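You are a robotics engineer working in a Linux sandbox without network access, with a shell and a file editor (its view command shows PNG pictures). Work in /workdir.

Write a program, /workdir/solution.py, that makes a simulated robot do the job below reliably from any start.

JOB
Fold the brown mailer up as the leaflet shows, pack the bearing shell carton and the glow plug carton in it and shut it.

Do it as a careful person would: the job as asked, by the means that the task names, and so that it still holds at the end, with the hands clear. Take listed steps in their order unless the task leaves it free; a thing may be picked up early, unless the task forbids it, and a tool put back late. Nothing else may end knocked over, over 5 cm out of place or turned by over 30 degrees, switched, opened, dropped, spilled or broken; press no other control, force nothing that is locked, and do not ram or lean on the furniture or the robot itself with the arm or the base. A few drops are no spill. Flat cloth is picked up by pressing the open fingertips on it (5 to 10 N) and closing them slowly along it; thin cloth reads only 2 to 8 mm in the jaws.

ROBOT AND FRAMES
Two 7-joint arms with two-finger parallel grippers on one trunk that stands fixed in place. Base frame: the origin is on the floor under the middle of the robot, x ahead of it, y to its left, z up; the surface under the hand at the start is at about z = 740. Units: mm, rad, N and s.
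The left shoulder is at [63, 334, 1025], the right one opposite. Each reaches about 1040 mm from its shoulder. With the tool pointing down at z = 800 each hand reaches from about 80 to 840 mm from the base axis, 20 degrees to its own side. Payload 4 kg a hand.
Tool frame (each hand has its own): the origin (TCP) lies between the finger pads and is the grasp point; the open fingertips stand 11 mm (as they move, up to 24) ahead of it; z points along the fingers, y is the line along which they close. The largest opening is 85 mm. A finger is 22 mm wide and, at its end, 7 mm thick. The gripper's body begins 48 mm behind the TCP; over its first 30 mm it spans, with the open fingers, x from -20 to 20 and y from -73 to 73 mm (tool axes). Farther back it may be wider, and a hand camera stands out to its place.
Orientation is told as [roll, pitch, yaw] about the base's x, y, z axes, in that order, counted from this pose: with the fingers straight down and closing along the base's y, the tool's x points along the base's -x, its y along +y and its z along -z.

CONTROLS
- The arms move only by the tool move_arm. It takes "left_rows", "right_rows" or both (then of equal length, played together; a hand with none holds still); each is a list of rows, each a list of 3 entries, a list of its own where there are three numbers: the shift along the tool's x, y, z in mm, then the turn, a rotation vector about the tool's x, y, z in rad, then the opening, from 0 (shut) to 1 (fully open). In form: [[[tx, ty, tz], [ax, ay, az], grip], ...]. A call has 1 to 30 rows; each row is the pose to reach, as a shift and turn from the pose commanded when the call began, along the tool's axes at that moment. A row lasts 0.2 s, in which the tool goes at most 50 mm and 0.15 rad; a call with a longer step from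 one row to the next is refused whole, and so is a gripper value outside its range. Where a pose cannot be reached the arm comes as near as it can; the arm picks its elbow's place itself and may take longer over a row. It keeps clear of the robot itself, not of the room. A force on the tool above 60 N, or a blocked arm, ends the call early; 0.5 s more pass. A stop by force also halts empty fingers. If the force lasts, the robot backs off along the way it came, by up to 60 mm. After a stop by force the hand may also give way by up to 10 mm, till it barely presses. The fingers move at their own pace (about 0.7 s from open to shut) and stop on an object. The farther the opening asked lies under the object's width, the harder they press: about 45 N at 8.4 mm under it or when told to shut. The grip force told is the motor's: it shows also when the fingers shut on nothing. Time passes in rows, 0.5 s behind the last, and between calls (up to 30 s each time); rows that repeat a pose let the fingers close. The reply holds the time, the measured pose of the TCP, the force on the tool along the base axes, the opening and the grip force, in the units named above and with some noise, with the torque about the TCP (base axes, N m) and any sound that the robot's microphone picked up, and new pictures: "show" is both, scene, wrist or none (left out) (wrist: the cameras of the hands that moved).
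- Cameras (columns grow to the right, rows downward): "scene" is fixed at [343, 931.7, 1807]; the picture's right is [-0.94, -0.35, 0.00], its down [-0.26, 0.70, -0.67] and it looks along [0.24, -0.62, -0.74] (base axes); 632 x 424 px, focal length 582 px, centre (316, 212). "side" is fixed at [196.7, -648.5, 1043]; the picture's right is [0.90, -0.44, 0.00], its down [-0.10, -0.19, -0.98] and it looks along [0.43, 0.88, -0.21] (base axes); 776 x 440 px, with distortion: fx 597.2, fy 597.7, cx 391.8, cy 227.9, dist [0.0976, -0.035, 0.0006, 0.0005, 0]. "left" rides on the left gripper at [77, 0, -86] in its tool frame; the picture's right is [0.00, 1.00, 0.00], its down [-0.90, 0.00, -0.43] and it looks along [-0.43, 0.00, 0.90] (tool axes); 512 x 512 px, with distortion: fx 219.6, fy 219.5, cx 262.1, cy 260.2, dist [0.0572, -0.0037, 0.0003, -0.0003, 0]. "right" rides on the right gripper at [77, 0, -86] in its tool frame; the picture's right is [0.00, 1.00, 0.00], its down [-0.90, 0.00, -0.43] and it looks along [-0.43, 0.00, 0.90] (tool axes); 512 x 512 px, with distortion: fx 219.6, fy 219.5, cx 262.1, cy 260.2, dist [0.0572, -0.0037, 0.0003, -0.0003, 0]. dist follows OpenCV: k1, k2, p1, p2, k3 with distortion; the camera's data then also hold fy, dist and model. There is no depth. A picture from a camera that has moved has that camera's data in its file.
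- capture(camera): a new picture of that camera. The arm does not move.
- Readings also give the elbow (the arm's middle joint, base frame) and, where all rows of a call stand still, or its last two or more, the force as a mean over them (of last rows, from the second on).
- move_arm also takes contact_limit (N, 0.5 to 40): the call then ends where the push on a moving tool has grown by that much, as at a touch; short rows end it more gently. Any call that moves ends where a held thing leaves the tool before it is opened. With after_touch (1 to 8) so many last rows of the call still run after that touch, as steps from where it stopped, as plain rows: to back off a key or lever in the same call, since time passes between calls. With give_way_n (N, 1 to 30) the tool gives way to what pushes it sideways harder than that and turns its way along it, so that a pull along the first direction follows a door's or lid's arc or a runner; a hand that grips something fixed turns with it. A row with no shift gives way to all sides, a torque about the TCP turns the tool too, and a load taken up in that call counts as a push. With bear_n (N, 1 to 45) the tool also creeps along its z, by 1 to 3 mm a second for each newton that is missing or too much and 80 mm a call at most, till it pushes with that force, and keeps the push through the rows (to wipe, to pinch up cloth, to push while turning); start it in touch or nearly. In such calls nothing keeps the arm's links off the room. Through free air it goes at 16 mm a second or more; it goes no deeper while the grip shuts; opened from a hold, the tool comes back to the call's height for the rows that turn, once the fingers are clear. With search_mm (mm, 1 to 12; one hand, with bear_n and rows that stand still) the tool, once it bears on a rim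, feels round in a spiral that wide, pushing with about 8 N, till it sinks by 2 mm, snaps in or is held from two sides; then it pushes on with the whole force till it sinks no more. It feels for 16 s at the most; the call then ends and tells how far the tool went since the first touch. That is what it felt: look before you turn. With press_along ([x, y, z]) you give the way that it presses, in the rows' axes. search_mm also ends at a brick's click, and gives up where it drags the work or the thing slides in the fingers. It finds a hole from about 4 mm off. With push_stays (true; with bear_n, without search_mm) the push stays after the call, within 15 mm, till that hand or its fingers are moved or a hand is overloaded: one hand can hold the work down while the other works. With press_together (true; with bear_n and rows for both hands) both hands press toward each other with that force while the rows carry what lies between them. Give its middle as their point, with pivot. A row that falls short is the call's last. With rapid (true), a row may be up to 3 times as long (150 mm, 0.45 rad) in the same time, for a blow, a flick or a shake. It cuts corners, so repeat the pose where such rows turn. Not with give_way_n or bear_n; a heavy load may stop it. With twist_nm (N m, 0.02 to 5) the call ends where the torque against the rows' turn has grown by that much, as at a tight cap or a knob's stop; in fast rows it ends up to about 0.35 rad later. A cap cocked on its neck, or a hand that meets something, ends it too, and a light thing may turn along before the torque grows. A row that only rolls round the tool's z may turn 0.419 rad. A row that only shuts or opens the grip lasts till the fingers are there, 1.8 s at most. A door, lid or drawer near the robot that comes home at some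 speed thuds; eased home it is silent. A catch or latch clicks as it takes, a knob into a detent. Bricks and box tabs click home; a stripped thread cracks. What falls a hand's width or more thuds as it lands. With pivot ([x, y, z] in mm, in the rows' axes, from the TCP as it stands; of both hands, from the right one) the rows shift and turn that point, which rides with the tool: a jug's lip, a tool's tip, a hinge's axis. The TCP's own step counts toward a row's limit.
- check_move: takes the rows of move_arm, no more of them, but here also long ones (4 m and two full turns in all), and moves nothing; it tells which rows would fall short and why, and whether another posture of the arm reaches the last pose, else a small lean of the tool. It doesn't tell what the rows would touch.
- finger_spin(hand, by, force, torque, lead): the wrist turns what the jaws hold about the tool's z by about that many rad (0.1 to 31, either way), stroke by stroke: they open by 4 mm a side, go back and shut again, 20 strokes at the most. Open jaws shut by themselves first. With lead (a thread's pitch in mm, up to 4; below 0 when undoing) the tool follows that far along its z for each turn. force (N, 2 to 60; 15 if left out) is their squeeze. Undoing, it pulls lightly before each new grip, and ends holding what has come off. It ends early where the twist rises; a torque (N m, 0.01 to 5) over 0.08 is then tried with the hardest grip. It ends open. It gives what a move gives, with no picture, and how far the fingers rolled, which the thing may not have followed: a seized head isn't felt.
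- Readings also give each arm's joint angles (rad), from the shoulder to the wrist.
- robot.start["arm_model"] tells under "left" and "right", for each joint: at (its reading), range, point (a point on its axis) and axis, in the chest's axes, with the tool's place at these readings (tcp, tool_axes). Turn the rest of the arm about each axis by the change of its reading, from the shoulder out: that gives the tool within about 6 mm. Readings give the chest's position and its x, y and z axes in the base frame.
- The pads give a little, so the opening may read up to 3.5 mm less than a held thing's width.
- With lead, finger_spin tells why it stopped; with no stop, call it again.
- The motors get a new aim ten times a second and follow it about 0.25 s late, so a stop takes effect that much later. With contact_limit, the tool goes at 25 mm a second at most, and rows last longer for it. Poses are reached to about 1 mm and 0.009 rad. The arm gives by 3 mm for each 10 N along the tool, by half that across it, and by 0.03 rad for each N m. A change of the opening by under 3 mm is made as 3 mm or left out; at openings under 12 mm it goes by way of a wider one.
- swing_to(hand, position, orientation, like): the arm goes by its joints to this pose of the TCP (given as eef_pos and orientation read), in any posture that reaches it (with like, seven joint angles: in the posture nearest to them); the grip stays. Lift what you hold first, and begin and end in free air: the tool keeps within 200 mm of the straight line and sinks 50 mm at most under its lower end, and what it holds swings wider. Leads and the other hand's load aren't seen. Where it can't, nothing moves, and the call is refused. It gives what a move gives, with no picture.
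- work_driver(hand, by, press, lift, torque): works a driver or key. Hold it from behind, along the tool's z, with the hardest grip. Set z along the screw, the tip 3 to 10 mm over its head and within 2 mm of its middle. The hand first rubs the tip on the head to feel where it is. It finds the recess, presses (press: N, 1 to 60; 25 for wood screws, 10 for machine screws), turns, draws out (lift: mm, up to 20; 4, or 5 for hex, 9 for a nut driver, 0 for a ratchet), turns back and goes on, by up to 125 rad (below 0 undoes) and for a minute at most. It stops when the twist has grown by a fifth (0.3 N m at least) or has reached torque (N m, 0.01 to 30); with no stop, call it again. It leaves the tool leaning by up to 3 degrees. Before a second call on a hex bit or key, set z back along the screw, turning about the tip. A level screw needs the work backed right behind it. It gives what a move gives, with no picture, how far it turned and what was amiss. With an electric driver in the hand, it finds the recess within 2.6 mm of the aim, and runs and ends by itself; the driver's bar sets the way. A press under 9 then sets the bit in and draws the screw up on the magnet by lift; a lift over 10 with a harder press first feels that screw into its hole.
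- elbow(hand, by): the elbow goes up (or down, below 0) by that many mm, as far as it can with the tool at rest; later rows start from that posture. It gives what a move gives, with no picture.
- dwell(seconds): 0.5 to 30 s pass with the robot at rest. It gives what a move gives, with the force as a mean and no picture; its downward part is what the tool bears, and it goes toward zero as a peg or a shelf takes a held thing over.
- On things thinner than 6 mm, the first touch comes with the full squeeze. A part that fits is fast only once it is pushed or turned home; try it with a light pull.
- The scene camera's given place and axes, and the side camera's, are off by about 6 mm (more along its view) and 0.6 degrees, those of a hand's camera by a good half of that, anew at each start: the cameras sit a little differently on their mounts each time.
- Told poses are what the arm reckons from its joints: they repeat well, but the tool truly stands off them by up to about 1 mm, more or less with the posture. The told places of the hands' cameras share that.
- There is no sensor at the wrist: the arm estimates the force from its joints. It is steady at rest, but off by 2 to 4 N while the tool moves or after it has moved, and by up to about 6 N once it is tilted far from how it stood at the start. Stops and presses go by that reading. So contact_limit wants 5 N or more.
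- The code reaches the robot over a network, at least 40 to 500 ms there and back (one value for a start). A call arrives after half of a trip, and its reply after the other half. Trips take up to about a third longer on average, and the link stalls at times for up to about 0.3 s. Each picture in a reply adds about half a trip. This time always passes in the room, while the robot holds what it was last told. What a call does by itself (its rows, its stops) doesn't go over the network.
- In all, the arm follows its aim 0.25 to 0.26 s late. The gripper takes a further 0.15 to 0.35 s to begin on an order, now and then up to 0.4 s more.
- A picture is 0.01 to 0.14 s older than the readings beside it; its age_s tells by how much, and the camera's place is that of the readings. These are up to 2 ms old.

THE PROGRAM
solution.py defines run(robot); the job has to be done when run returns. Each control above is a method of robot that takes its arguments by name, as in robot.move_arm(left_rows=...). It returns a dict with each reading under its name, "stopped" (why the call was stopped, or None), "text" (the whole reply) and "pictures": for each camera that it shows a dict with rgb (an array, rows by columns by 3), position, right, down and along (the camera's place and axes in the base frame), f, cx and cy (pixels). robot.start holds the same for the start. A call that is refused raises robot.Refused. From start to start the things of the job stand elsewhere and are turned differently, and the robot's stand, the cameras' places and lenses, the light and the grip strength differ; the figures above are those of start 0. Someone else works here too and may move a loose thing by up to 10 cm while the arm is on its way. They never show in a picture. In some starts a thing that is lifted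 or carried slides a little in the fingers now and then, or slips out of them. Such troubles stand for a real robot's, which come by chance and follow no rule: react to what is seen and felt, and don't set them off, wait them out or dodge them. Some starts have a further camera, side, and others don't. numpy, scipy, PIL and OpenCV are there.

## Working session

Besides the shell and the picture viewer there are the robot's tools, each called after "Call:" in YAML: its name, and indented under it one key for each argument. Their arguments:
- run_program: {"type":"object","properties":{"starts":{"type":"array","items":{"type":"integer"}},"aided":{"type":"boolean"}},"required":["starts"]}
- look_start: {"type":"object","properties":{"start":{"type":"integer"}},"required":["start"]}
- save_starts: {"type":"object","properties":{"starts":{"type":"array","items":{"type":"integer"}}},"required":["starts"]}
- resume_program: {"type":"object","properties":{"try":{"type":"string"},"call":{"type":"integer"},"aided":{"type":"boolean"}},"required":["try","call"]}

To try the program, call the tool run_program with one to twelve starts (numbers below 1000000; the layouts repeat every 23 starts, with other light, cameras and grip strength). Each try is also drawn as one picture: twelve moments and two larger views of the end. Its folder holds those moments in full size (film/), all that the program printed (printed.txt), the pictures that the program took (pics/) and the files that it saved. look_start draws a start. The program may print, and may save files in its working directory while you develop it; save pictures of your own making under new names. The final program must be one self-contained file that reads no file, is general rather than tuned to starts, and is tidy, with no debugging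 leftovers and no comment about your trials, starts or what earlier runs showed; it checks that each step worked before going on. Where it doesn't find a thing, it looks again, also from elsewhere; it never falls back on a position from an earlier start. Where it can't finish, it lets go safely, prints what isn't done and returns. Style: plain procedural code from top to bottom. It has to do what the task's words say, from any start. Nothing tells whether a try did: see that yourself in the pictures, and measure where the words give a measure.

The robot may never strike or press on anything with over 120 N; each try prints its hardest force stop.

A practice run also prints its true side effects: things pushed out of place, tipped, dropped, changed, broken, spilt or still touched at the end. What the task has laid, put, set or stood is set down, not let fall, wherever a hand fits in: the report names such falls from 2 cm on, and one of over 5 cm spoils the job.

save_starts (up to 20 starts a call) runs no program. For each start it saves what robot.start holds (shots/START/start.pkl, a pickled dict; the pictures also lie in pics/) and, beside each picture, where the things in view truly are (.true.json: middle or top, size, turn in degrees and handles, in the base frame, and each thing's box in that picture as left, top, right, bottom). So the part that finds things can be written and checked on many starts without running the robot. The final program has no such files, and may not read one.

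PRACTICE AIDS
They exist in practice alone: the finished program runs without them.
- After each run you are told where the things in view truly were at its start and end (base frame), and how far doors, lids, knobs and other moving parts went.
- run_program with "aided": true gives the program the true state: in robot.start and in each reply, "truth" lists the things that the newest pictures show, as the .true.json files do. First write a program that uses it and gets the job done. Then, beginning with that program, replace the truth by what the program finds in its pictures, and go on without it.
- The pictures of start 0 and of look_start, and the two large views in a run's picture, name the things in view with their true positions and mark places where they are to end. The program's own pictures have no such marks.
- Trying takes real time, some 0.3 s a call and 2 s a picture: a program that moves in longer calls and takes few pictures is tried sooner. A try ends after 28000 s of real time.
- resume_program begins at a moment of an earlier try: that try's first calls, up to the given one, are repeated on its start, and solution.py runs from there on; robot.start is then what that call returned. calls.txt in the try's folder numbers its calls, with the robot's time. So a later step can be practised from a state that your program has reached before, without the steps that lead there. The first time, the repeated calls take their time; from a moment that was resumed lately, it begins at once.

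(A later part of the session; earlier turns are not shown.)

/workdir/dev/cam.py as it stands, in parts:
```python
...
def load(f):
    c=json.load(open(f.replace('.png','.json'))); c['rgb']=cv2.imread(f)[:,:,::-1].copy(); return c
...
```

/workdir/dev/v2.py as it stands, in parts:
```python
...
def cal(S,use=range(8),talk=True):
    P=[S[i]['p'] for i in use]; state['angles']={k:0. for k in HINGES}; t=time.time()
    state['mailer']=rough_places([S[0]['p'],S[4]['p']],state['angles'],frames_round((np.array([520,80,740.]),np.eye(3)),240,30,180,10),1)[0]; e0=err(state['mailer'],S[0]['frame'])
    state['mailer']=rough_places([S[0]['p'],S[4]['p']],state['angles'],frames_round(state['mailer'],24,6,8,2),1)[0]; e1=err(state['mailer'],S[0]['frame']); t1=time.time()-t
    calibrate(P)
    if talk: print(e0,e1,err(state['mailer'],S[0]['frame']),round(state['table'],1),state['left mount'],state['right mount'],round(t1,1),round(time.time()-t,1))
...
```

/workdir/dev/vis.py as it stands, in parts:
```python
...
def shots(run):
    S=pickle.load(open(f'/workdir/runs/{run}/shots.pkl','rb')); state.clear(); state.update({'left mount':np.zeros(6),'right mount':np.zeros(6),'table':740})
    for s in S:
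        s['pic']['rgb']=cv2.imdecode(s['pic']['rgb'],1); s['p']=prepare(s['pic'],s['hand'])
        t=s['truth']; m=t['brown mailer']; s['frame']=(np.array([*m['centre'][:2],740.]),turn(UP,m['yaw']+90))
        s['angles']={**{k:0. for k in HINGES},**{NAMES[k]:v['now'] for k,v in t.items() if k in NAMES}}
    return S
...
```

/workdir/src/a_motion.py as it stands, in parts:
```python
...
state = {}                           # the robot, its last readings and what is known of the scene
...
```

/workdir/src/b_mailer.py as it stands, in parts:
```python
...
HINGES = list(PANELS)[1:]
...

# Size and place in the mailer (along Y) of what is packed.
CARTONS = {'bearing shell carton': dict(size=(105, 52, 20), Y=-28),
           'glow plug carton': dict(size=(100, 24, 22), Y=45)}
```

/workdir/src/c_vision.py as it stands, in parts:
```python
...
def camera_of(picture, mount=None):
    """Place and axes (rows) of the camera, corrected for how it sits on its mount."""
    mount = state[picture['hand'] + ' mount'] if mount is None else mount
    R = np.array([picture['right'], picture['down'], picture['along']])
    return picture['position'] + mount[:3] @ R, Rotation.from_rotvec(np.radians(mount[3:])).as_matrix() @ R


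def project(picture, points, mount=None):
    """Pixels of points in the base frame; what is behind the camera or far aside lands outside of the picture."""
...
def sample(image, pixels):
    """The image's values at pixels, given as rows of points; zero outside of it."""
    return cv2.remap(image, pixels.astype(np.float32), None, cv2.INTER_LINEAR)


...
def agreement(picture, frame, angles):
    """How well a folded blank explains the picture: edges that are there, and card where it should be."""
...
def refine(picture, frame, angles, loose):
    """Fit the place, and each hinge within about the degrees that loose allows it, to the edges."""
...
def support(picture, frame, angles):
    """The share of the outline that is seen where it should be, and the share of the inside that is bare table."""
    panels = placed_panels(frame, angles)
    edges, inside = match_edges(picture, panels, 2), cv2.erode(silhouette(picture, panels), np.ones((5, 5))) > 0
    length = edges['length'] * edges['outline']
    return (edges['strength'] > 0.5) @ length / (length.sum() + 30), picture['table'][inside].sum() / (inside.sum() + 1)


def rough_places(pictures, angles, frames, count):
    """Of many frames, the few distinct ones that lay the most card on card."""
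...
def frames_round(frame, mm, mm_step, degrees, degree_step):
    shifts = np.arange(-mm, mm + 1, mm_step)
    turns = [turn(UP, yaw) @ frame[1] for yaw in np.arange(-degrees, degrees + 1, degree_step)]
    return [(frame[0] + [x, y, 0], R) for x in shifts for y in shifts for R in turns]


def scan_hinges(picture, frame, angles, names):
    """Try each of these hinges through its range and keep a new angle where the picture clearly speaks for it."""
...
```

```bash
cd /workdir && cat dev/x.py dev/aided.py dev/e3.py
```

```text
# ---------------------------------------------------------------- experiment aids
LOG=open('log.txt','w'); T={}; CNT=[0]
def log(*a): print(*a,file=LOG,flush=True)
STD=('t:','left_','right_','chest ','left joints allow','right joints allow')
class Spy:
    def __init__(s,r): s.r=r; s.start=r.start; s.Refused=r.Refused; s.note(r.start,'start',{'hand':'both'}); CNT[0]=0
    def note(s,r,n,k):
        CNT[0]+=1
        for t in r.get('truth') or []: t['seen']=CNT[0]; T[t['name'].replace('brown mailer ','')]=t
        hs=[h for h in('left','right') if h+'_rows' in k or k.get('hand') in(h,'both') or n=='dwell']
        if hs: state['dev hands']=hs
        txt='|'.join(l for l in r['text'].split('\n') if not l.startswith(STD) and not l.startswith('stops so far'))[:260]
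        log(f"#{CNT[0]} {n} t={r.get('t')}",{a:(len(b) if 'rows' in a else np.round(b,2).tolist() if isinstance(b,list) else b) for a,b in k.items() if a not in('position','orientation')},txt)
        if 'out of reach' in txt or 'heard' in txt or 'leant' in txt or 'passed its limit' in txt or 'block' in txt: print('!',CNT[0],txt[:130])
        if n=='swing_to':
            log('rating',state.get('rating'))
            if state.get('rating',1)<.1: print('! rating',CNT[0],k['hand'],round(state['rating'],2))
        for h in hs:
            if 't' in r:
                p=np.array(r[h+'_eef_pos']); R=Rotation.from_euler('xyz',r[h+'_orientation']).as_matrix()@TOOL_DOWN
                tp=p+R[:,2]*reach_of_tips(min(1,r[h+'_finger_gap']/85)); f=np.array(r[h+'_force'])
                if 'mailer' in state: tp=to_mailer(tp); f=state['mailer'][1].T@f
                log('    ',h[0],'tip',tp.round(1).tolist(),'F',f.round(1).tolist(),'gap',r[h+'_finger_gap'],'q',np.round(r[h+'_joint angles'],2).tolist())
        return r
    def __getattr__(s,n):
        f=getattr(s.r,n)
        return lambda **k: s.note(f(**k),n,k)
def setbox(x,y,a): state['mailer']=(np.array([x,y,740.]),turn(UP,a))
def dev_begin(robot,box=None,**angles):
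    state['robot']=Spy(robot); state['last']=robot.start; state['angles']={'front':86,'back':88,'lid':2,'flap':0,**angles}
    for h in SIDE: state[h+' grip']=min(1,robot.start[h+'_finger_gap']/85) if robot.start[h+'_finger_gap']>6 else 0; state[h+' aim']=pose_of(h)
    if box: setbox(*box)
def snap(*cams):
    n=CNT[0]
    for c in cams or ('scene',): state['robot'].capture(camera=c)
    return {k:t for k,t in T.items() if t['seen']>n}
NAMES={'front wall':'front','back wall':'back','lid':'lid','tuck flap':'flap'}
for _s,_n in HAND.items(): NAMES.update({f'{_n} {a}':(b,_s) for a,b in (('front ear',)*2,('back ear',)*2,('outer wall','outer'),('wall top','top'),('inner wall','inner'),('lid wing','wing'))})
def true_look(*cams):
    t=snap(*cams); m=T['brown mailer']; setbox(*m['centre'][:2],m['yaw']+90)
    for k,v in t.items():
        if k in NAMES: state['angles'][NAMES[k]]=v['now']
def short(k): return ''.join(w[0] for w in k.split())
SAID={}
def say(what,*cams):
    hs=state.get('dev hands',[]); t=snap(*cams); m=t.get('brown mailer'); out=[]
    for k,v in sorted(t.items()):
        if 'now' in v and abs(v['now']-SAID.get(k,0))>1.5: out.append(f"{short(k)}={v['now']:.0f}"); SAID[k]=v['now']
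    print(what,f'#{CNT[0]}',' '.join(out),f"| {m['centre'][0]:.0f} {m['centre'][1]:.0f} {m['yaw']+90:.0f} t{m['tilt']}" if m else '',*[f"{h[0]}{force_on(h).round().astype(int).tolist()} g{state['last'][h+'_finger_gap']}" for h in hs])

# ---- truth stubs that take the real pictures
import pickle, traceback
SHOTS=[]; STAGE=['']
EDGES={1:210,6:310,14:310,15:310,16:310,18:460,3:410,10:410,11:410,20:410,21:410,17:410}
def shoot(hand,kind):
    pic=state['robot'].capture(camera=hand)['pictures'][hand]; n=CNT[0]-1
    if not any('wall' in k for k,t in T.items() if t['seen']>n) or kind=='search': state['robot'].capture(camera='scene')
    pic={**pic,'rgb':cv2.imencode('.png',pic['rgb'])[1]}
    SHOTS.append(dict(pic=pic,hand=hand,kind=kind,stage=STAGE[0],call=n+1,truth={k:dict(t,fresh=t['seen']>n) for k,t in T.items()},believed=pickle.loads(pickle.dumps({k:v for k,v in state.items() if k not in('robot','last')})),last={k:v for k,v in state['last'].items() if k not in('pictures','truth','text')}))
def true_mailer():
    m=T['brown mailer']; setbox(*m['centre'][:2],m['yaw']+90)
    for k,v in T.items():
        if k in NAMES: state['angles'][NAMES[k]]=v['now']
def true_carton(name):
    t=T[name]; state[name]=dict(centre=np.array(t['centre'][:2]),yaw=t['yaw'],foot=t['foot_top_z'][0])
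def see_mailer(hand,search):
    shoot(hand,'search' if search else 'check'); old=state['mailer'][0]; keepa=dict(state['angles']); true_mailer()
    if not search: state['angles']=keepa
    d=np.linalg.norm(old-state['mailer'][0])
    if d>12: print('mailer off by',round(d))
    return search or d<12
def see_carton(hand,name):
    shoot(hand,name); true_carton(name); return True
def report(what):
    out=[]; m=T['brown mailer']
    for k,v in sorted(T.items()):
        if 'now' in v and abs(v['now']-SAID.get(k,0))>2.5: out.append(f"{short(k)}={v['now']:.0f}"); SAID[k]=v['now']
    print(what,f'#{CNT[0]}',' '.join(out),f"|{m['centre'][0]:.0f} {m['centre'][1]:.0f} {m['yaw']+90:.0f}")
def survey_views(s):
    c=to_base([60,0,0])
    return [view(np.array([470,s*230,740.]),[0,0,-1],s*EY,420),view(c,[0.1,-s*.7,-1],s*EY,360),view(c,[.45,-s*.1,-1],-EX,360),view(c,[0.1,s*.35,-1],[.3,-s,0],330)]
def aided_begin(robot):
    dev_begin(robot); state.update(table=740,holder=0,packed=False); snap('scene','left','right'); true_mailer()
def aided_survey():
    for s in (1,-1):
        for v in survey_views(s):
            take_posture(HAND[s],[v]); shoot(HAND[s],'survey'); go_to_rest(HAND[s])
    true_mailer()
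    for n in CARTONS: true_carton(n)
def layout():
    m=T['brown mailer']['centre']
    L={(534,149):0,(387,31):1,(572,106):3,(501,14):6,(594,78):10,(573,189):11,(458,59):14,(497,112):15,(460,72):16,(567,77):17,(610,66):18,(584,103):20,(570,5):21}
    return EDGES.get(L.get((round(m[0]),round(m[1])),0),360)
def step(name,f,*a,look=True):
    STAGE[0]=name; f(*a)
    if look: look_at_mailer()
    report(name)
def guarded(f):
    try: f()
    except Exception as e: print('FAILED',STAGE[0],CNT[0],repr(e)[:200]); log(traceback.format_exc()); snap('scene')
    pickle.dump(SHOTS,open('shots.pkl','wb'))
def whole():
    edge=layout(); state['ahead']=380 if edge<250 else min(515,max(430,edge+70))
    STAGE[0]='survey'; aided_survey()
    for name,s in zip(CARTONS,(-1,1)):
        spot=(max(edge+100,min(edge+150,480)),s*450)
        if s*state[name]['centre'][1]<430: step('aside',set_aside,name,spot,look=False)
    step('front',fold_front_wall)
    step('back',fold_back_wall)
    for s in (1,-1):
        step('bear',fold_ear,1,s); step('fear',fold_ear,-1,s)
    step('sideR',fold_side,-1); step('sideL',fold_side,1)
    hold_at(-1,(np.array([state['ahead'],0,740.]),turn(UP,0))); let_go(-1); look_at_mailer()
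    for name in CARTONS: step('pack',pack,name)
    step('flap',crease_flap,-1); step('wingR',fold_wing,-1); step('wingL',fold_wing,1)
    step('shut',shut_lid,1); look_at_mailer(-1)
def run(robot):
    aided_begin(robot); guarded(whole)
```

View /workdir/start0/pics/000_scene.png

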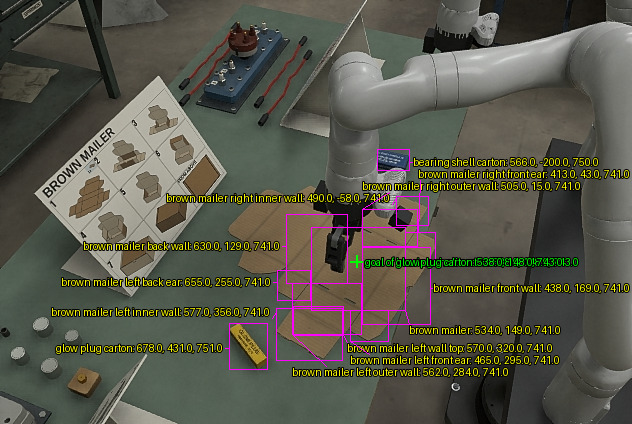

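```bash
cd /workdir && cat dev/vis.py dev/v2.py dev/v4.py dev/show.py; cat lg mk; ls runs | tail -12; ls shots
```

```text
exec(open('/workdir/dev/off.py').read())
import time
np.set_printoptions(precision=2,suppress=True,linewidth=170)
def shots(run):
    S=pickle.load(open(f'/workdir/runs/{run}/shots.pkl','rb')); state.clear(); state.update({'left mount':np.zeros(6),'right mount':np.zeros(6),'table':740})
    for s in S:
        s['pic']['rgb']=cv2.imdecode(s['pic']['rgb'],1); s['p']=prepare(s['pic'],s['hand'])
        t=s['truth']; m=t['brown mailer']; s['frame']=(np.array([*m['centre'][:2],740.]),turn(UP,m['yaw']+90))
        s['angles']={**{k:0. for k in HINGES},**{NAMES[k]:v['now'] for k,v in t.items() if k in NAMES}}
    return S
def yaw(f): return math.degrees(math.atan2(f[1][1,0],f[1][0,0]))
def err(f,g): return np.array([*((f[0]-g[0])@g[1])[:2],(yaw(f)-yaw(g)+180)%360-180])
def nm(k): return k[:2] if isinstance(k,str) else ''.join(w[0] for w in k[0].split())+'RL'[k[1]>0]
def draw(p,frame,angles,z=2,crop=True):
    im=cv2.resize(p['rgb'][:,:,::-1].copy(),None,fx=z,fy=z,interpolation=cv2.INTER_CUBIC); e=match_edges(p,placed_panels(frame,angles),2)
    for q,o,s in zip(e['pixels'],e['outline'],e['strength']):
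        cv2.circle(im,tuple(np.int32(((q+.5)*z-.5)*8)),9,((0,255,0) if s>.5 else (0,0,255)) if o else ((255,255,0) if s>.5 else (255,0,255)),-1,cv2.LINE_AA,3)
    if crop:
        c=((e['pixels'].min(0)+e['pixels'].max(0))/2*z).astype(int); im=cv2.getRectSubPix(im,(460,520),(float(c[0]),float(c[1])))
    return im
def sheet(ims,cols=3):
    while len(ims)%cols: ims.append(ims[0]*0)
    cv2.imwrite('/workdir/pics/a.png',np.vstack([np.hstack(ims[i:i+cols]) for i in range(0,len(ims),cols)]))
exec(open('dev/vis.py').read())
def cal(S,use=range(8),talk=True):
    P=[S[i]['p'] for i in use]; state['angles']={k:0. for k in HINGES}; t=time.time()
    state['mailer']=rough_places([S[0]['p'],S[4]['p']],state['angles'],frames_round((np.array([520,80,740.]),np.eye(3)),240,30,180,10),1)[0]; e0=err(state['mailer'],S[0]['frame'])
    state['mailer']=rough_places([S[0]['p'],S[4]['p']],state['angles'],frames_round(state['mailer'],24,6,8,2),1)[0]; e1=err(state['mailer'],S[0]['frame']); t1=time.time()-t
    calibrate(P)
    if talk: print(e0,e1,err(state['mailer'],S[0]['frame']),round(state['table'],1),state['left mount'],state['right mount'],round(t1,1),round(time.time()-t,1))
if __name__=='__main__' and len(sys.argv)==1:
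  for r in ('041_start1','041_start12','041_start14','041_start18','042_start3','042_start0'):
    S=shots(r); print(r); cal(S); m=[state[h+' mount'] for h in SIDE]; state['left mount']=state['right mount']=np.zeros(6);  cal(S,(0,1,2,4,5,6))
  for i,s in enumerate(S):
    if s['kind'] in('search','check'):
        f,a=refine(s['p'],moved(s['frame'],0,0,0,state['table']-740),s['angles'],{k:4 for k in HINGES}); print(i,s['kind'][0],s['hand'][0],err(f,s['frame']),np.array(support(s['p'],f,a)),' '.join(f'{nm(k)}{a[k]-s["angles"][k]:+.0f}' for k in a if abs(a[k]-s['angles'][k])>2))
exec(open('dev/v2.py').read().split("if __name__")[0])
for r in ('041_start1','041_start12','041_start14','041_start18','042_start3','042_start0'):
  S=shots(r); print(r)
  for use in (range(8),(0,1,2,4,5,6),(0,1,4,5)):
    state['left mount']=state['right mount']=np.zeros(6); cal(S,use,False); E={'left':[],'right':[]}
    for i,s in enumerate(S):
      if s['kind'] in('search','check'):
        f,a=refine(s['p'],s['frame'],s['angles'],{k:4 for k in HINGES}); E[s['hand']].append(err(f,s['frame']))
    print('  ',err(state['mailer'],S[0]['frame']),state['left mount'][:3],state['right mount'][:3],*[f'{h[0]} {np.mean(e,0)} sd{np.std(e,0)[:2]}' for h,e in E.items() if e])
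import pickle,sys,cv2,numpy as np
S=pickle.load(open(f'runs/{sys.argv[1]}/shots.pkl','rb'))
if len(sys.argv)==2:
    print(' '.join(f"{i}:{s['stage']}/{s['kind'][:6]}/{s['hand'][0]}" for i,s in enumerate(S))); sys.exit()
ims=[]
for i in map(int,sys.argv[2:]):
    im=cv2.imdecode(S[i]['pic']['rgb'],1)[:400,:,::-1].copy(); cv2.putText(im,f"{i} {S[i]['stage']} {S[i]['kind']}",(4,16),0,.55,(255,255,255),1); ims.append(im)
while len(ims)%3: ims.append(ims[0]*0)
cv2.imwrite('pics/a.png',np.vstack([np.hstack(ims[i:i+3]) for i in range(0,len(ims),3)]))
#!/bin/bash
# lg run from to
python - "$@" <<'P'
import sys,re,glob
f=sorted(glob.glob(f'/workdir/runs/{sys.argv[1]}*/log.txt'))[0]; a=int(sys.argv[2]); b=int(sys.argv[3]); on=False; out=''
for l in open(f):
    l=l.rstrip()
    if l.startswith('#'):
        n=int(l[1:].split()[0]); on=a<=n<=b and 'capture' not in l
        if on:
            l=re.sub(r"'press_along': \[[^\]]*\]|'like': \[[^\]]*\]|move_arm |t=\S+ |['{}]|_rows|the force on the tool changed.*",'',l); out+='\n'+l[:150]
    elif on: out+=' '+(l.strip() if len(sys.argv)>4 else re.sub(r' q \[.*','',l.strip()))
print(out)
P
#!/bin/bash
cd /workdir; cat src/[a-y]_*.py dev/x.py "$@" > solution.py && python -m py_compile solution.py && echo ok
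035_start14
036_start14
037_start14
038_start14
039_start14
040_start14
041_start1
041_start12
041_start14
041_start18
042_start0
042_start3
0
1
10
11
12
13
14
15
16
17
18
19
2
20
21
22
3
4
5
6
7
8
9
```

```bash
cd /workdir && python dev/show.py 042_start0; python - <<'P'
import json,glob,collections
c=collections.Counter()
for s in range(23):
    T={}
    for f in glob.glob(f'shots/{s}/**/*.true.json',recursive=True):
        d=json.load(open(f)); d=d if isinstance(d,list) else d.get('things',d)
        for t in d: T[t['name']]=t
    m=T['brown mailer']
    print(s,m['centre'][:2],round(m['yaw']+90),*[(T[n]['centre'][:2],T[n]['yaw'],T[n]['size']) for n in('bearing shell carton','glow plug carton') if n in T])
P
```

```text
0:survey/survey/l 1:survey/survey/l 2:survey/survey/l 3:survey/survey/l 4:survey/survey/r 5:survey/survey/r 6:survey/survey/r 7:survey/survey/r 8:aside/bearin/r 9:aside/bearin/r 10:front/check/l 11:front/check/r 12:front/search/r 13:back/check/r 14:back/search/l 15:back/search/l 16:bear/search/l 17:bear/search/l 18:fear/search/l 19:bear/search/l 20:bear/check/l 21:bear/search/r 22:bear/search/r 23:fear/search/r 24:sideR/search/r 25:sideL/search/r 26:sideL/check/r 27:sideL/search/l 28:sideL/search/l 29:sideL/search/l 30:sideL/search/r 31:pack/bearin/r 32:pack/check/r 33:pack/bearin/r 34:pack/search/l 35:pack/glow p/l 36:pack/check/l 37:pack/glow p/l 38:pack/search/l 39:flap/check/l 40:flap/search/r 41:flap/search/r 42:wingR/search/r 43:wingL/search/r 44:wingL/check/r 45:wingL/search/l 46:wingL/search/l 47:shut/search/r 48:shut/check/r 49:shut/search/l 50:shut/search/r 51:shut/search/r
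0 [534.0, 149.0] -12 ([566.0, -200.0], -178.0, [105.0, 52.0, 20.0]) ([678.0, 431.0], 149.0, [100.0, 24.0, 22.0])
1 [387.0, 31.0] 25 ([319.0, -261.0], -154.0, [105.0, 52.0, 20.0]) ([509.0, 471.0], -15.0, [100.0, 24.0, 22.0])
2 [544.0, 88.0] -29 ([482.0, -281.0], -147.0, [105.0, 52.0, 20.0]) ([452.0, 353.0], -159.0, [100.0, 24.0, 22.0])
3 [572.0, 106.0] 30 ([605.0, -296.0], -143.0, [105.0, 52.0, 20.0]) ([546.0, 415.0], 64.0, [100.0, 24.0, 22.0])
4 [552.0, 109.0] 33 ([495.0, -314.0], -60.0, [105.0, 52.0, 20.0]) ([513.0, 418.0], 145.0, [100.0, 24.0, 22.0])
5 [560.0, 118.0] -3 ([449.0, -257.0], -26.0, [105.0, 52.0, 20.0]) ([500.0, 448.0], 158.0, [100.0, 24.0, 22.0])
6 [501.0, 14.0] -14 ([423.0, -357.0], 4.0, [105.0, 52.0, 20.0]) ([567.0, 432.0], -157.0, [100.0, 24.0, 22.0])
7 [537.0, 107.0] -26 ([526.0, -247.0], 153.0, [105.0, 52.0, 20.0]) ([447.0, 359.0], -69.0, [100.0, 24.0, 22.0])
8 [567.0, 106.0] 0 ([465.0, -208.0], -160.0, [105.0, 52.0, 20.0]) ([691.0, 356.0], 164.0, [100.0, 24.0, 22.0])
9 [535.0, 105.0] -29 ([496.0, -244.0], -8.0, [105.0, 52.0, 20.0]) ([464.0, 488.0], -60.0, [100.0, 24.0, 22.0])
10 [594.0, 78.0] 23 ([563.0, -290.0], 91.0, [105.0, 52.0, 20.0]) ([704.0, 404.0], 176.0, [100.0, 24.0, 22.0])
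11 [573.0, 189.0] 15 ([569.0, -195.0], 168.0, [105.0, 52.0, 20.0]) ([525.0, 531.0], -108.0, [100.0, 24.0, 22.0])
12 [552.0, 163.0] -21 ([506.0, -135.0], -40.0, [105.0, 52.0, 20.0]) ([487.0, 469.0], 12.0, [100.0, 24.0, 22.0])
13 [579.0, -84.0] 73 ([516.0, -343.0], 107.0, [105.0, 52.0, 20.0]) ([469.0, 231.0], 174.0, [100.0, 24.0, 22.0])
14 [458.0, 59.0] 9 ([620.0, -166.0], -162.0, [105.0, 52.0, 20.0]) ([434.0, 416.0], 26.0, [100.0, 24.0, 22.0])
15 [497.0, 112.0] 6 ([493.0, -226.0], 52.0, [105.0, 52.0, 20.0]) ([629.0, 357.0], -79.0, [100.0, 24.0, 22.0])
16 [460.0, 72.0] 7 ([412.0, -279.0], -42.0, [105.0, 52.0, 20.0]) ([649.0, 287.0], 33.0, [100.0, 24.0, 22.0])
17 [567.0, 77.0] 6 ([594.0, -267.0], -85.0, [105.0, 52.0, 20.0]) ([606.0, 370.0], -15.0, [100.0, 24.0, 22.0])
18 [610.0, 66.0] -14 ([649.0, -337.0], 25.0, [105.0, 52.0, 20.0]) ([542.0, 367.0], 15.0, [100.0, 24.0, 22.0])
19 [523.0, 75.0] -29 ([470.0, -321.0], -22.0, [105.0, 52.0, 20.0]) ([514.0, 409.0], -140.0, [100.0, 24.0, 22.0])
20 [584.0, 103.0] 33 ([541.0, -338.0], -45.0, [105.0, 52.0, 20.0]) ([572.0, 455.0], -56.0, [100.0, 24.0, 22.0])
21 [570.0, 5.0] 25 ([600.0, -304.0], 155.0, [105.0, 52.0, 20.0]) ([588.0, 439.0], -52.0, [100.0, 24.0, 22.0])
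22 [533.0, 76.0] 23 ([492.0, -254.0], 110.0, [105.0, 52.0, 20.0]) ([567.0, 427.0], 12.0, [100.0, 24.0, 22.0])
```

```bash
cd /workdir && python dev/show.py 042_start0 0 4 8 9 31 33 35 37 51
```

```text
(no output)
```

View /workdir/pics/a.png

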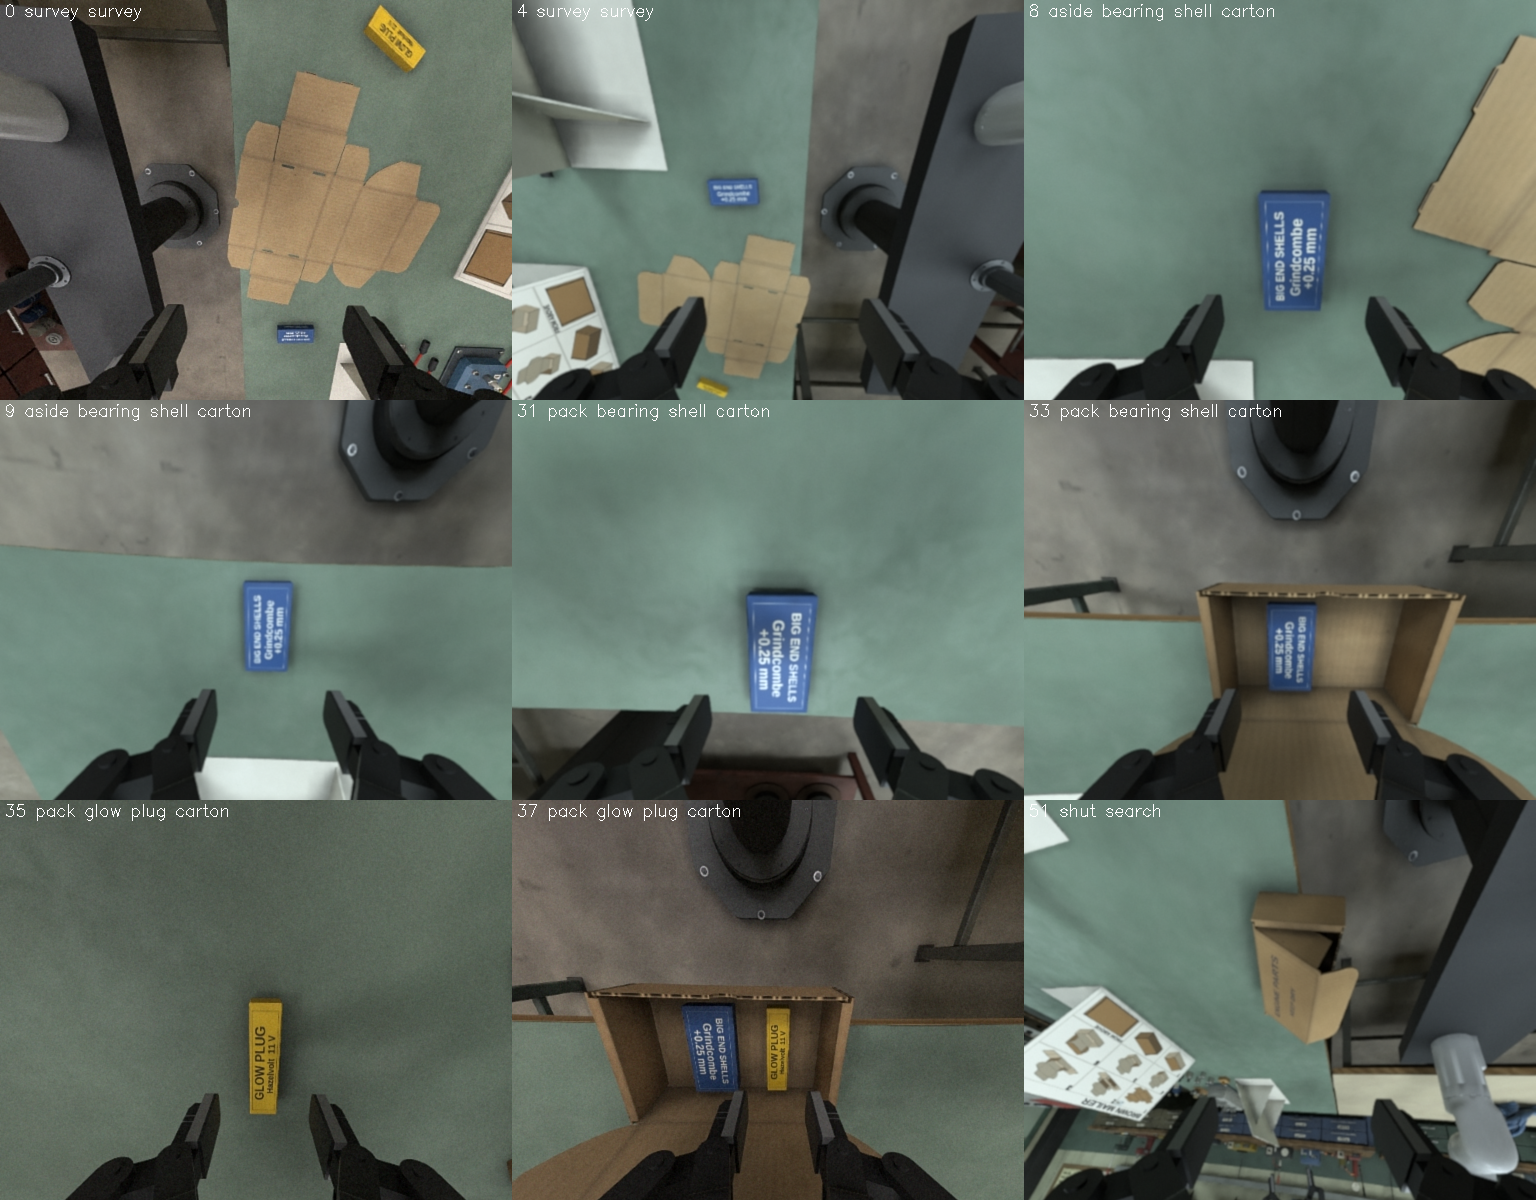

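```bash
cd /workdir && cp -r src dev/old/src_ctx4 && python - <<'P'
import re
p='src/c_vision.py'; s=open(p).read()
s+='''

def is_seen(picture, frame, angles):
    outline, bare = support(picture, frame, angles)
    return outline > 0.5 and bare < 0.04


def fit_mailer(picture, guesses, mm, degrees):
    """The best of several guesses at the folds, each tried at the likeliest places round the believed one."""
    loose = {name: 15 if name in state['touched'] else 4 for name in HINGES if name not in state['locked']}
    fits = []
    for angles in guesses:
        frames = rough_places([picture], angles, frames_round(state['mailer'], mm, mm / 8, degrees, degrees / 4), 2)
        fits += [refine(picture, frame, angles, loose) for frame in (state['mailer'], *frames)]
    frame, angles = max(fits, key=lambda fit: agreement(picture, *fit))
    return refine(picture, frame, scan_hinges(picture, frame, angles, loose), loose)


# ---------------------------------------------------------------- seeing the table and the cartons

PLAN = np.stack(np.meshgrid(np.arange(100, 1000, 2.0), np.arange(-800, 800, 2.0)), -1)


def from_above(picture, what, z):
    """One of the picture's maps, laid onto a plan of the level at that height."""
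    return sample(picture[what], project(picture, np.dstack([PLAN, np.full(PLAN.shape[:2], z)])))


def find_carton(pictures, name):
    """The patch of the carton's colour that is most like its top, lying flat or on its edge; None if there is none."""
    length, width, height = CARTONS[name]['size']
    best, least = None, 1.0
    for picture in pictures:
        for size, doubt in (((length, width, height), 0), ((length, height, width), 0.4)):
            top = from_above(picture, CARTONS[name]['colour'], state['table'] + size[2]) > 0.5
            top = cv2.morphologyEx(top.astype(np.uint8), cv2.MORPH_CLOSE, np.ones((5, 5)))
            for outline in cv2.findContours(top, cv2.RETR_EXTERNAL, cv2.CHAIN_APPROX_NONE)[0]:
                points = PLAN[outline[:, 0, 1], outline[:, 0, 0]].astype(np.float32)
                centre, sides, yaw = cv2.minAreaRect(points)
                sight = np.array([*centre, state['table']]) - camera_of(picture)[0]
                slant = np.linalg.norm(sight[:2]) / -sight[2]
                excess = np.sort(sides)[::-1] + 2 - size[:2]
                miss = doubt + 0.3 * slant + np.abs(excess / np.where(excess > 0, 12 + size[2] * slant, [20, 10])).max() / 1.5
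                if miss < least and cv2.contourArea(points) > 0.65 * sides[0] * sides[1]:
                    best, least = dict(centre=np.array(centre), yaw=yaw + 90 * (sides[1] > sides[0]), size=size), miss
    return best
'''
open(p,'w').write(s)
p='src/b_mailer.py'; s=open(p).read()
s=s.replace("""# Size and place in the mailer (along Y) of what is packed.
CARTONS = {'bearing shell carton': dict(size=(105, 52, 20), Y=-28),
           'glow plug carton': dict(size=(100, 24, 22), Y=45)}""","""# Size, colour and place in the mailer (along Y) of what is packed.
CARTONS = {'bearing shell carton': dict(size=(105, 52, 20), colour='blue', Y=-28),
           'glow plug carton': dict(size=(100, 24, 22), colour='yellow', Y=45)}""")
open(p,'w').write(s)
P
cat dev/off.py | head -30
cat > dev/v5.py <<'P'
exec(open('dev/v2.py').read().split("if __name__")[0])
for r in ('041_start1','041_start12','041_start14','041_start18','042_start3','042_start0'):
  S=shots(r); cal(S,(0,1,2,4,5,6),False); print(r)
  def e(c,t): return 'none' if c is None else f"{(c['centre']-t['centre'][:2]).round(1)} {(c['yaw']-t['yaw']+90)%180-90:.0f} w{c['size'][1]}"
  for n in CARTONS:
    t0=time.time(); print('  ',n[:4],e(find_carton([S[i]['p'] for i in (0,1,2,4,5,6)],n),S[7]['truth'][n]),round(time.time()-t0,1),'|',*[e(find_carton([S[i]['p']],n),S[7]['truth'][n]) for i in (0,1,2,4,5,6)])
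  for i,s in enumerate(S):
    if s['kind'] in CARTONS: print('    ',i,s['kind'][:4],e(find_carton([s['p']],s['kind']),s['truth'][s['kind']]))
P
python dev/v5.py
```

```text
# offline planner harness: a fake robot that only follows the arm's joints
import traceback,pickle,sys,glob,json
src=''.join(open(f).read() for f in sorted(glob.glob('/workdir/src/[a-y]_*.py')))+open('/workdir/dev/x.py').read().replace("open('log.txt','w')","open('/dev/null','w')")
exec(src)
exec(open('/workdir/dev/clear.py').read())
def say(*a): pass
def truth(n):
    T={}
    for f in glob.glob(f'/workdir/shots/{n}/pics/*.true.json'):
        for t in json.load(open(f))['things']: T[t['name']]=t
    return T
def why(hand,q):
    low,high=np.array(state['robot'].start['arm_model'][hand]['range']).T
    pts=chain(hand,q)[2]; links=along_links(pts)
    other=HAND[-SIDE[hand]]; ol=along_links(chain(other,np.array([state['last'][other+'_joint angles']]))[2])[0]
    m=np.minimum(q-low,high-q).min(0); d={f'q{j+1}':m[j] for j in range(7)}
    d['sing']=np.abs(q[:,5]).min()+.15; d['apart']=(np.linalg.norm(links[:,:,None]-ol,axis=3).min()-110)/200
    d['elbow']=(pts[:,3,2].min()-980)/200; d['mast']=(np.hypot(links[...,0]+20,links[...,1]).min()-100)/200
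    return d
class Fake:
    def __init__(s,n):
        s.start=pickle.load(open(f'/workdir/shots/{n}/start.pkl','rb')); s.r=dict(s.start); s.r['stopped']=None; s.r['text']=''; s.worst={}
    def put(s,h,pose,q):
        s.r[h+'_eef_pos']=pose[0]; s.r[h+'_orientation']=Rotation.from_matrix(pose[1]@TOOL_DOWN).as_euler('xyz'); s.r[h+'_joint angles']=q
    def swing_to(s,hand,position,orientation,like):
        s.put(hand,(np.array(position),Rotation.from_euler('xyz',orientation).as_matrix()@TOOL_DOWN),np.array(like)); return s.r
    def dwell(s,**k): return s.r
    def move_arm(s,**k):
        s.r['stopped']=None
        for h in SIDE:
041_start1
   bear [2.4 3.2] 1 w52 0.4 | none none [-0.8 13.6] 1 w52 [2.4 3.2] 1 w52 none none
   glow [ -8. -15.] 1 w24 0.4 | none none [ -8. -15.] 1 w24 [  4.8 -15.7] -2 w24 [ -6.1 -27.4] 2 w24 [ -9.1 -16. ] -1 w24
     8 bear [-3.2 -0.6] 1 w52
     9 bear [-1.8  0.6] 1 w52
041_start12
   bear [-1.  -1.3] -0 w52 0.4 | none none [-2.1 11. ] -0 w52 [-1.  -1.3] -0 w52 none [-1.2  9.5] -0 w52
   glow [ 0.7 -5.7] 0 w24 0.5 | [ 0.7 -5.7] 0 w24 none none [ -0.2 -18. ] 1 w24 [  4.4 -20.7] 2 w24 [  0.3 -12. ] 1 w24
     8 bear [-2.5  3.2] -0 w52
     9 bear [-1.5  2. ] 0 w52
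041_start14
   bear [-3.4 -1.8] 0 w52 0.5 | none none [-7.9  9.1] -0 w52 [-3.4 -1.8] 0 w52 none [-7.5  6.2] -0 w52
   glow [ 2.1 -5.2] -0 w24 0.4 | [ 2.1 -5.2] -0 w24 none none [  2.8 -16.8] -0 w24 [  4.3 -21.7] -1 w24 [ -1.2 -13.6] 1 w24
     8 bear [-3.8 -0.6] 0 w52
     9 bear [-1.8  0.4] 0 w52
     10 glow [-4.6 -0.8] 1 w24
     11 glow [-2.5 -1.1] -0 w24
041_start18
   bear [-5.1  2.8] -0 w52 0.5 | none none [-5.4 16.5] 0 w52 [-5.1  2.8] -0 w52 none [-1.4 13.3] 0 w52
   glow [-2.1 -3.6] 0 w24 0.5 | [-2.1 -3.6] 0 w24 none none [ -1.5 -16.9] 1 w24 [  3.7 -23.6] 1 w24 [ -1.6 -14.2] -0 w24
     8 bear [-4.2 -1.7] -1 w52
     9 bear [-2.6 -1.2] -0 w52
     10 glow [-3.4 -1.3] 0 w24
     11 glow [-2.3 -0.6] -0 w24
042_start3
   bear [-2.   3.3] 0 w52 0.4 | none none none [-2.   3.3] 0 w52 none none
   glow [ 0.3 -4.2] 0 w24 0.4 | [ 0.3 -4.2] 0 w24 none [-2.3 -8.3] 1 w24 [  0.2 -15.6] -1 w24 [  4.6 -17.8] 1 w24 [-2.3 -9.3] 1 w24
     8 bear [-3.3 -0.2] -0 w52
042_start0
   bear [ 0. -1.] -2 w52 0.5 | [-0.6 13.3] 0 w52 none [-2.7 13.6] 0 w52 [ 0. -1.] -2 w52 none [-2.  11.7] -1 w52
   glow [-3.6 -5. ] -0 w24 0.5 | [-3.6 -5. ] -0 w24 none [-7.4 -9.2] -1 w24 [ -3.  -17.6] -1 w24 [ -2.3 -19.6] 1 w24 [ -6.4 -11.7] -1 w24
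     8 bear [-2.9  0.5] -0 w52
     9 bear [-1.8  0.7] -0 w52
     31 bear [ 5.1 -0. ] -0 w52
     33 bear [-1.  1.] 0 w52
     35 glow [-1.1  2.5] 0 w24
     37 glow [0. 1.] 0 w24
```

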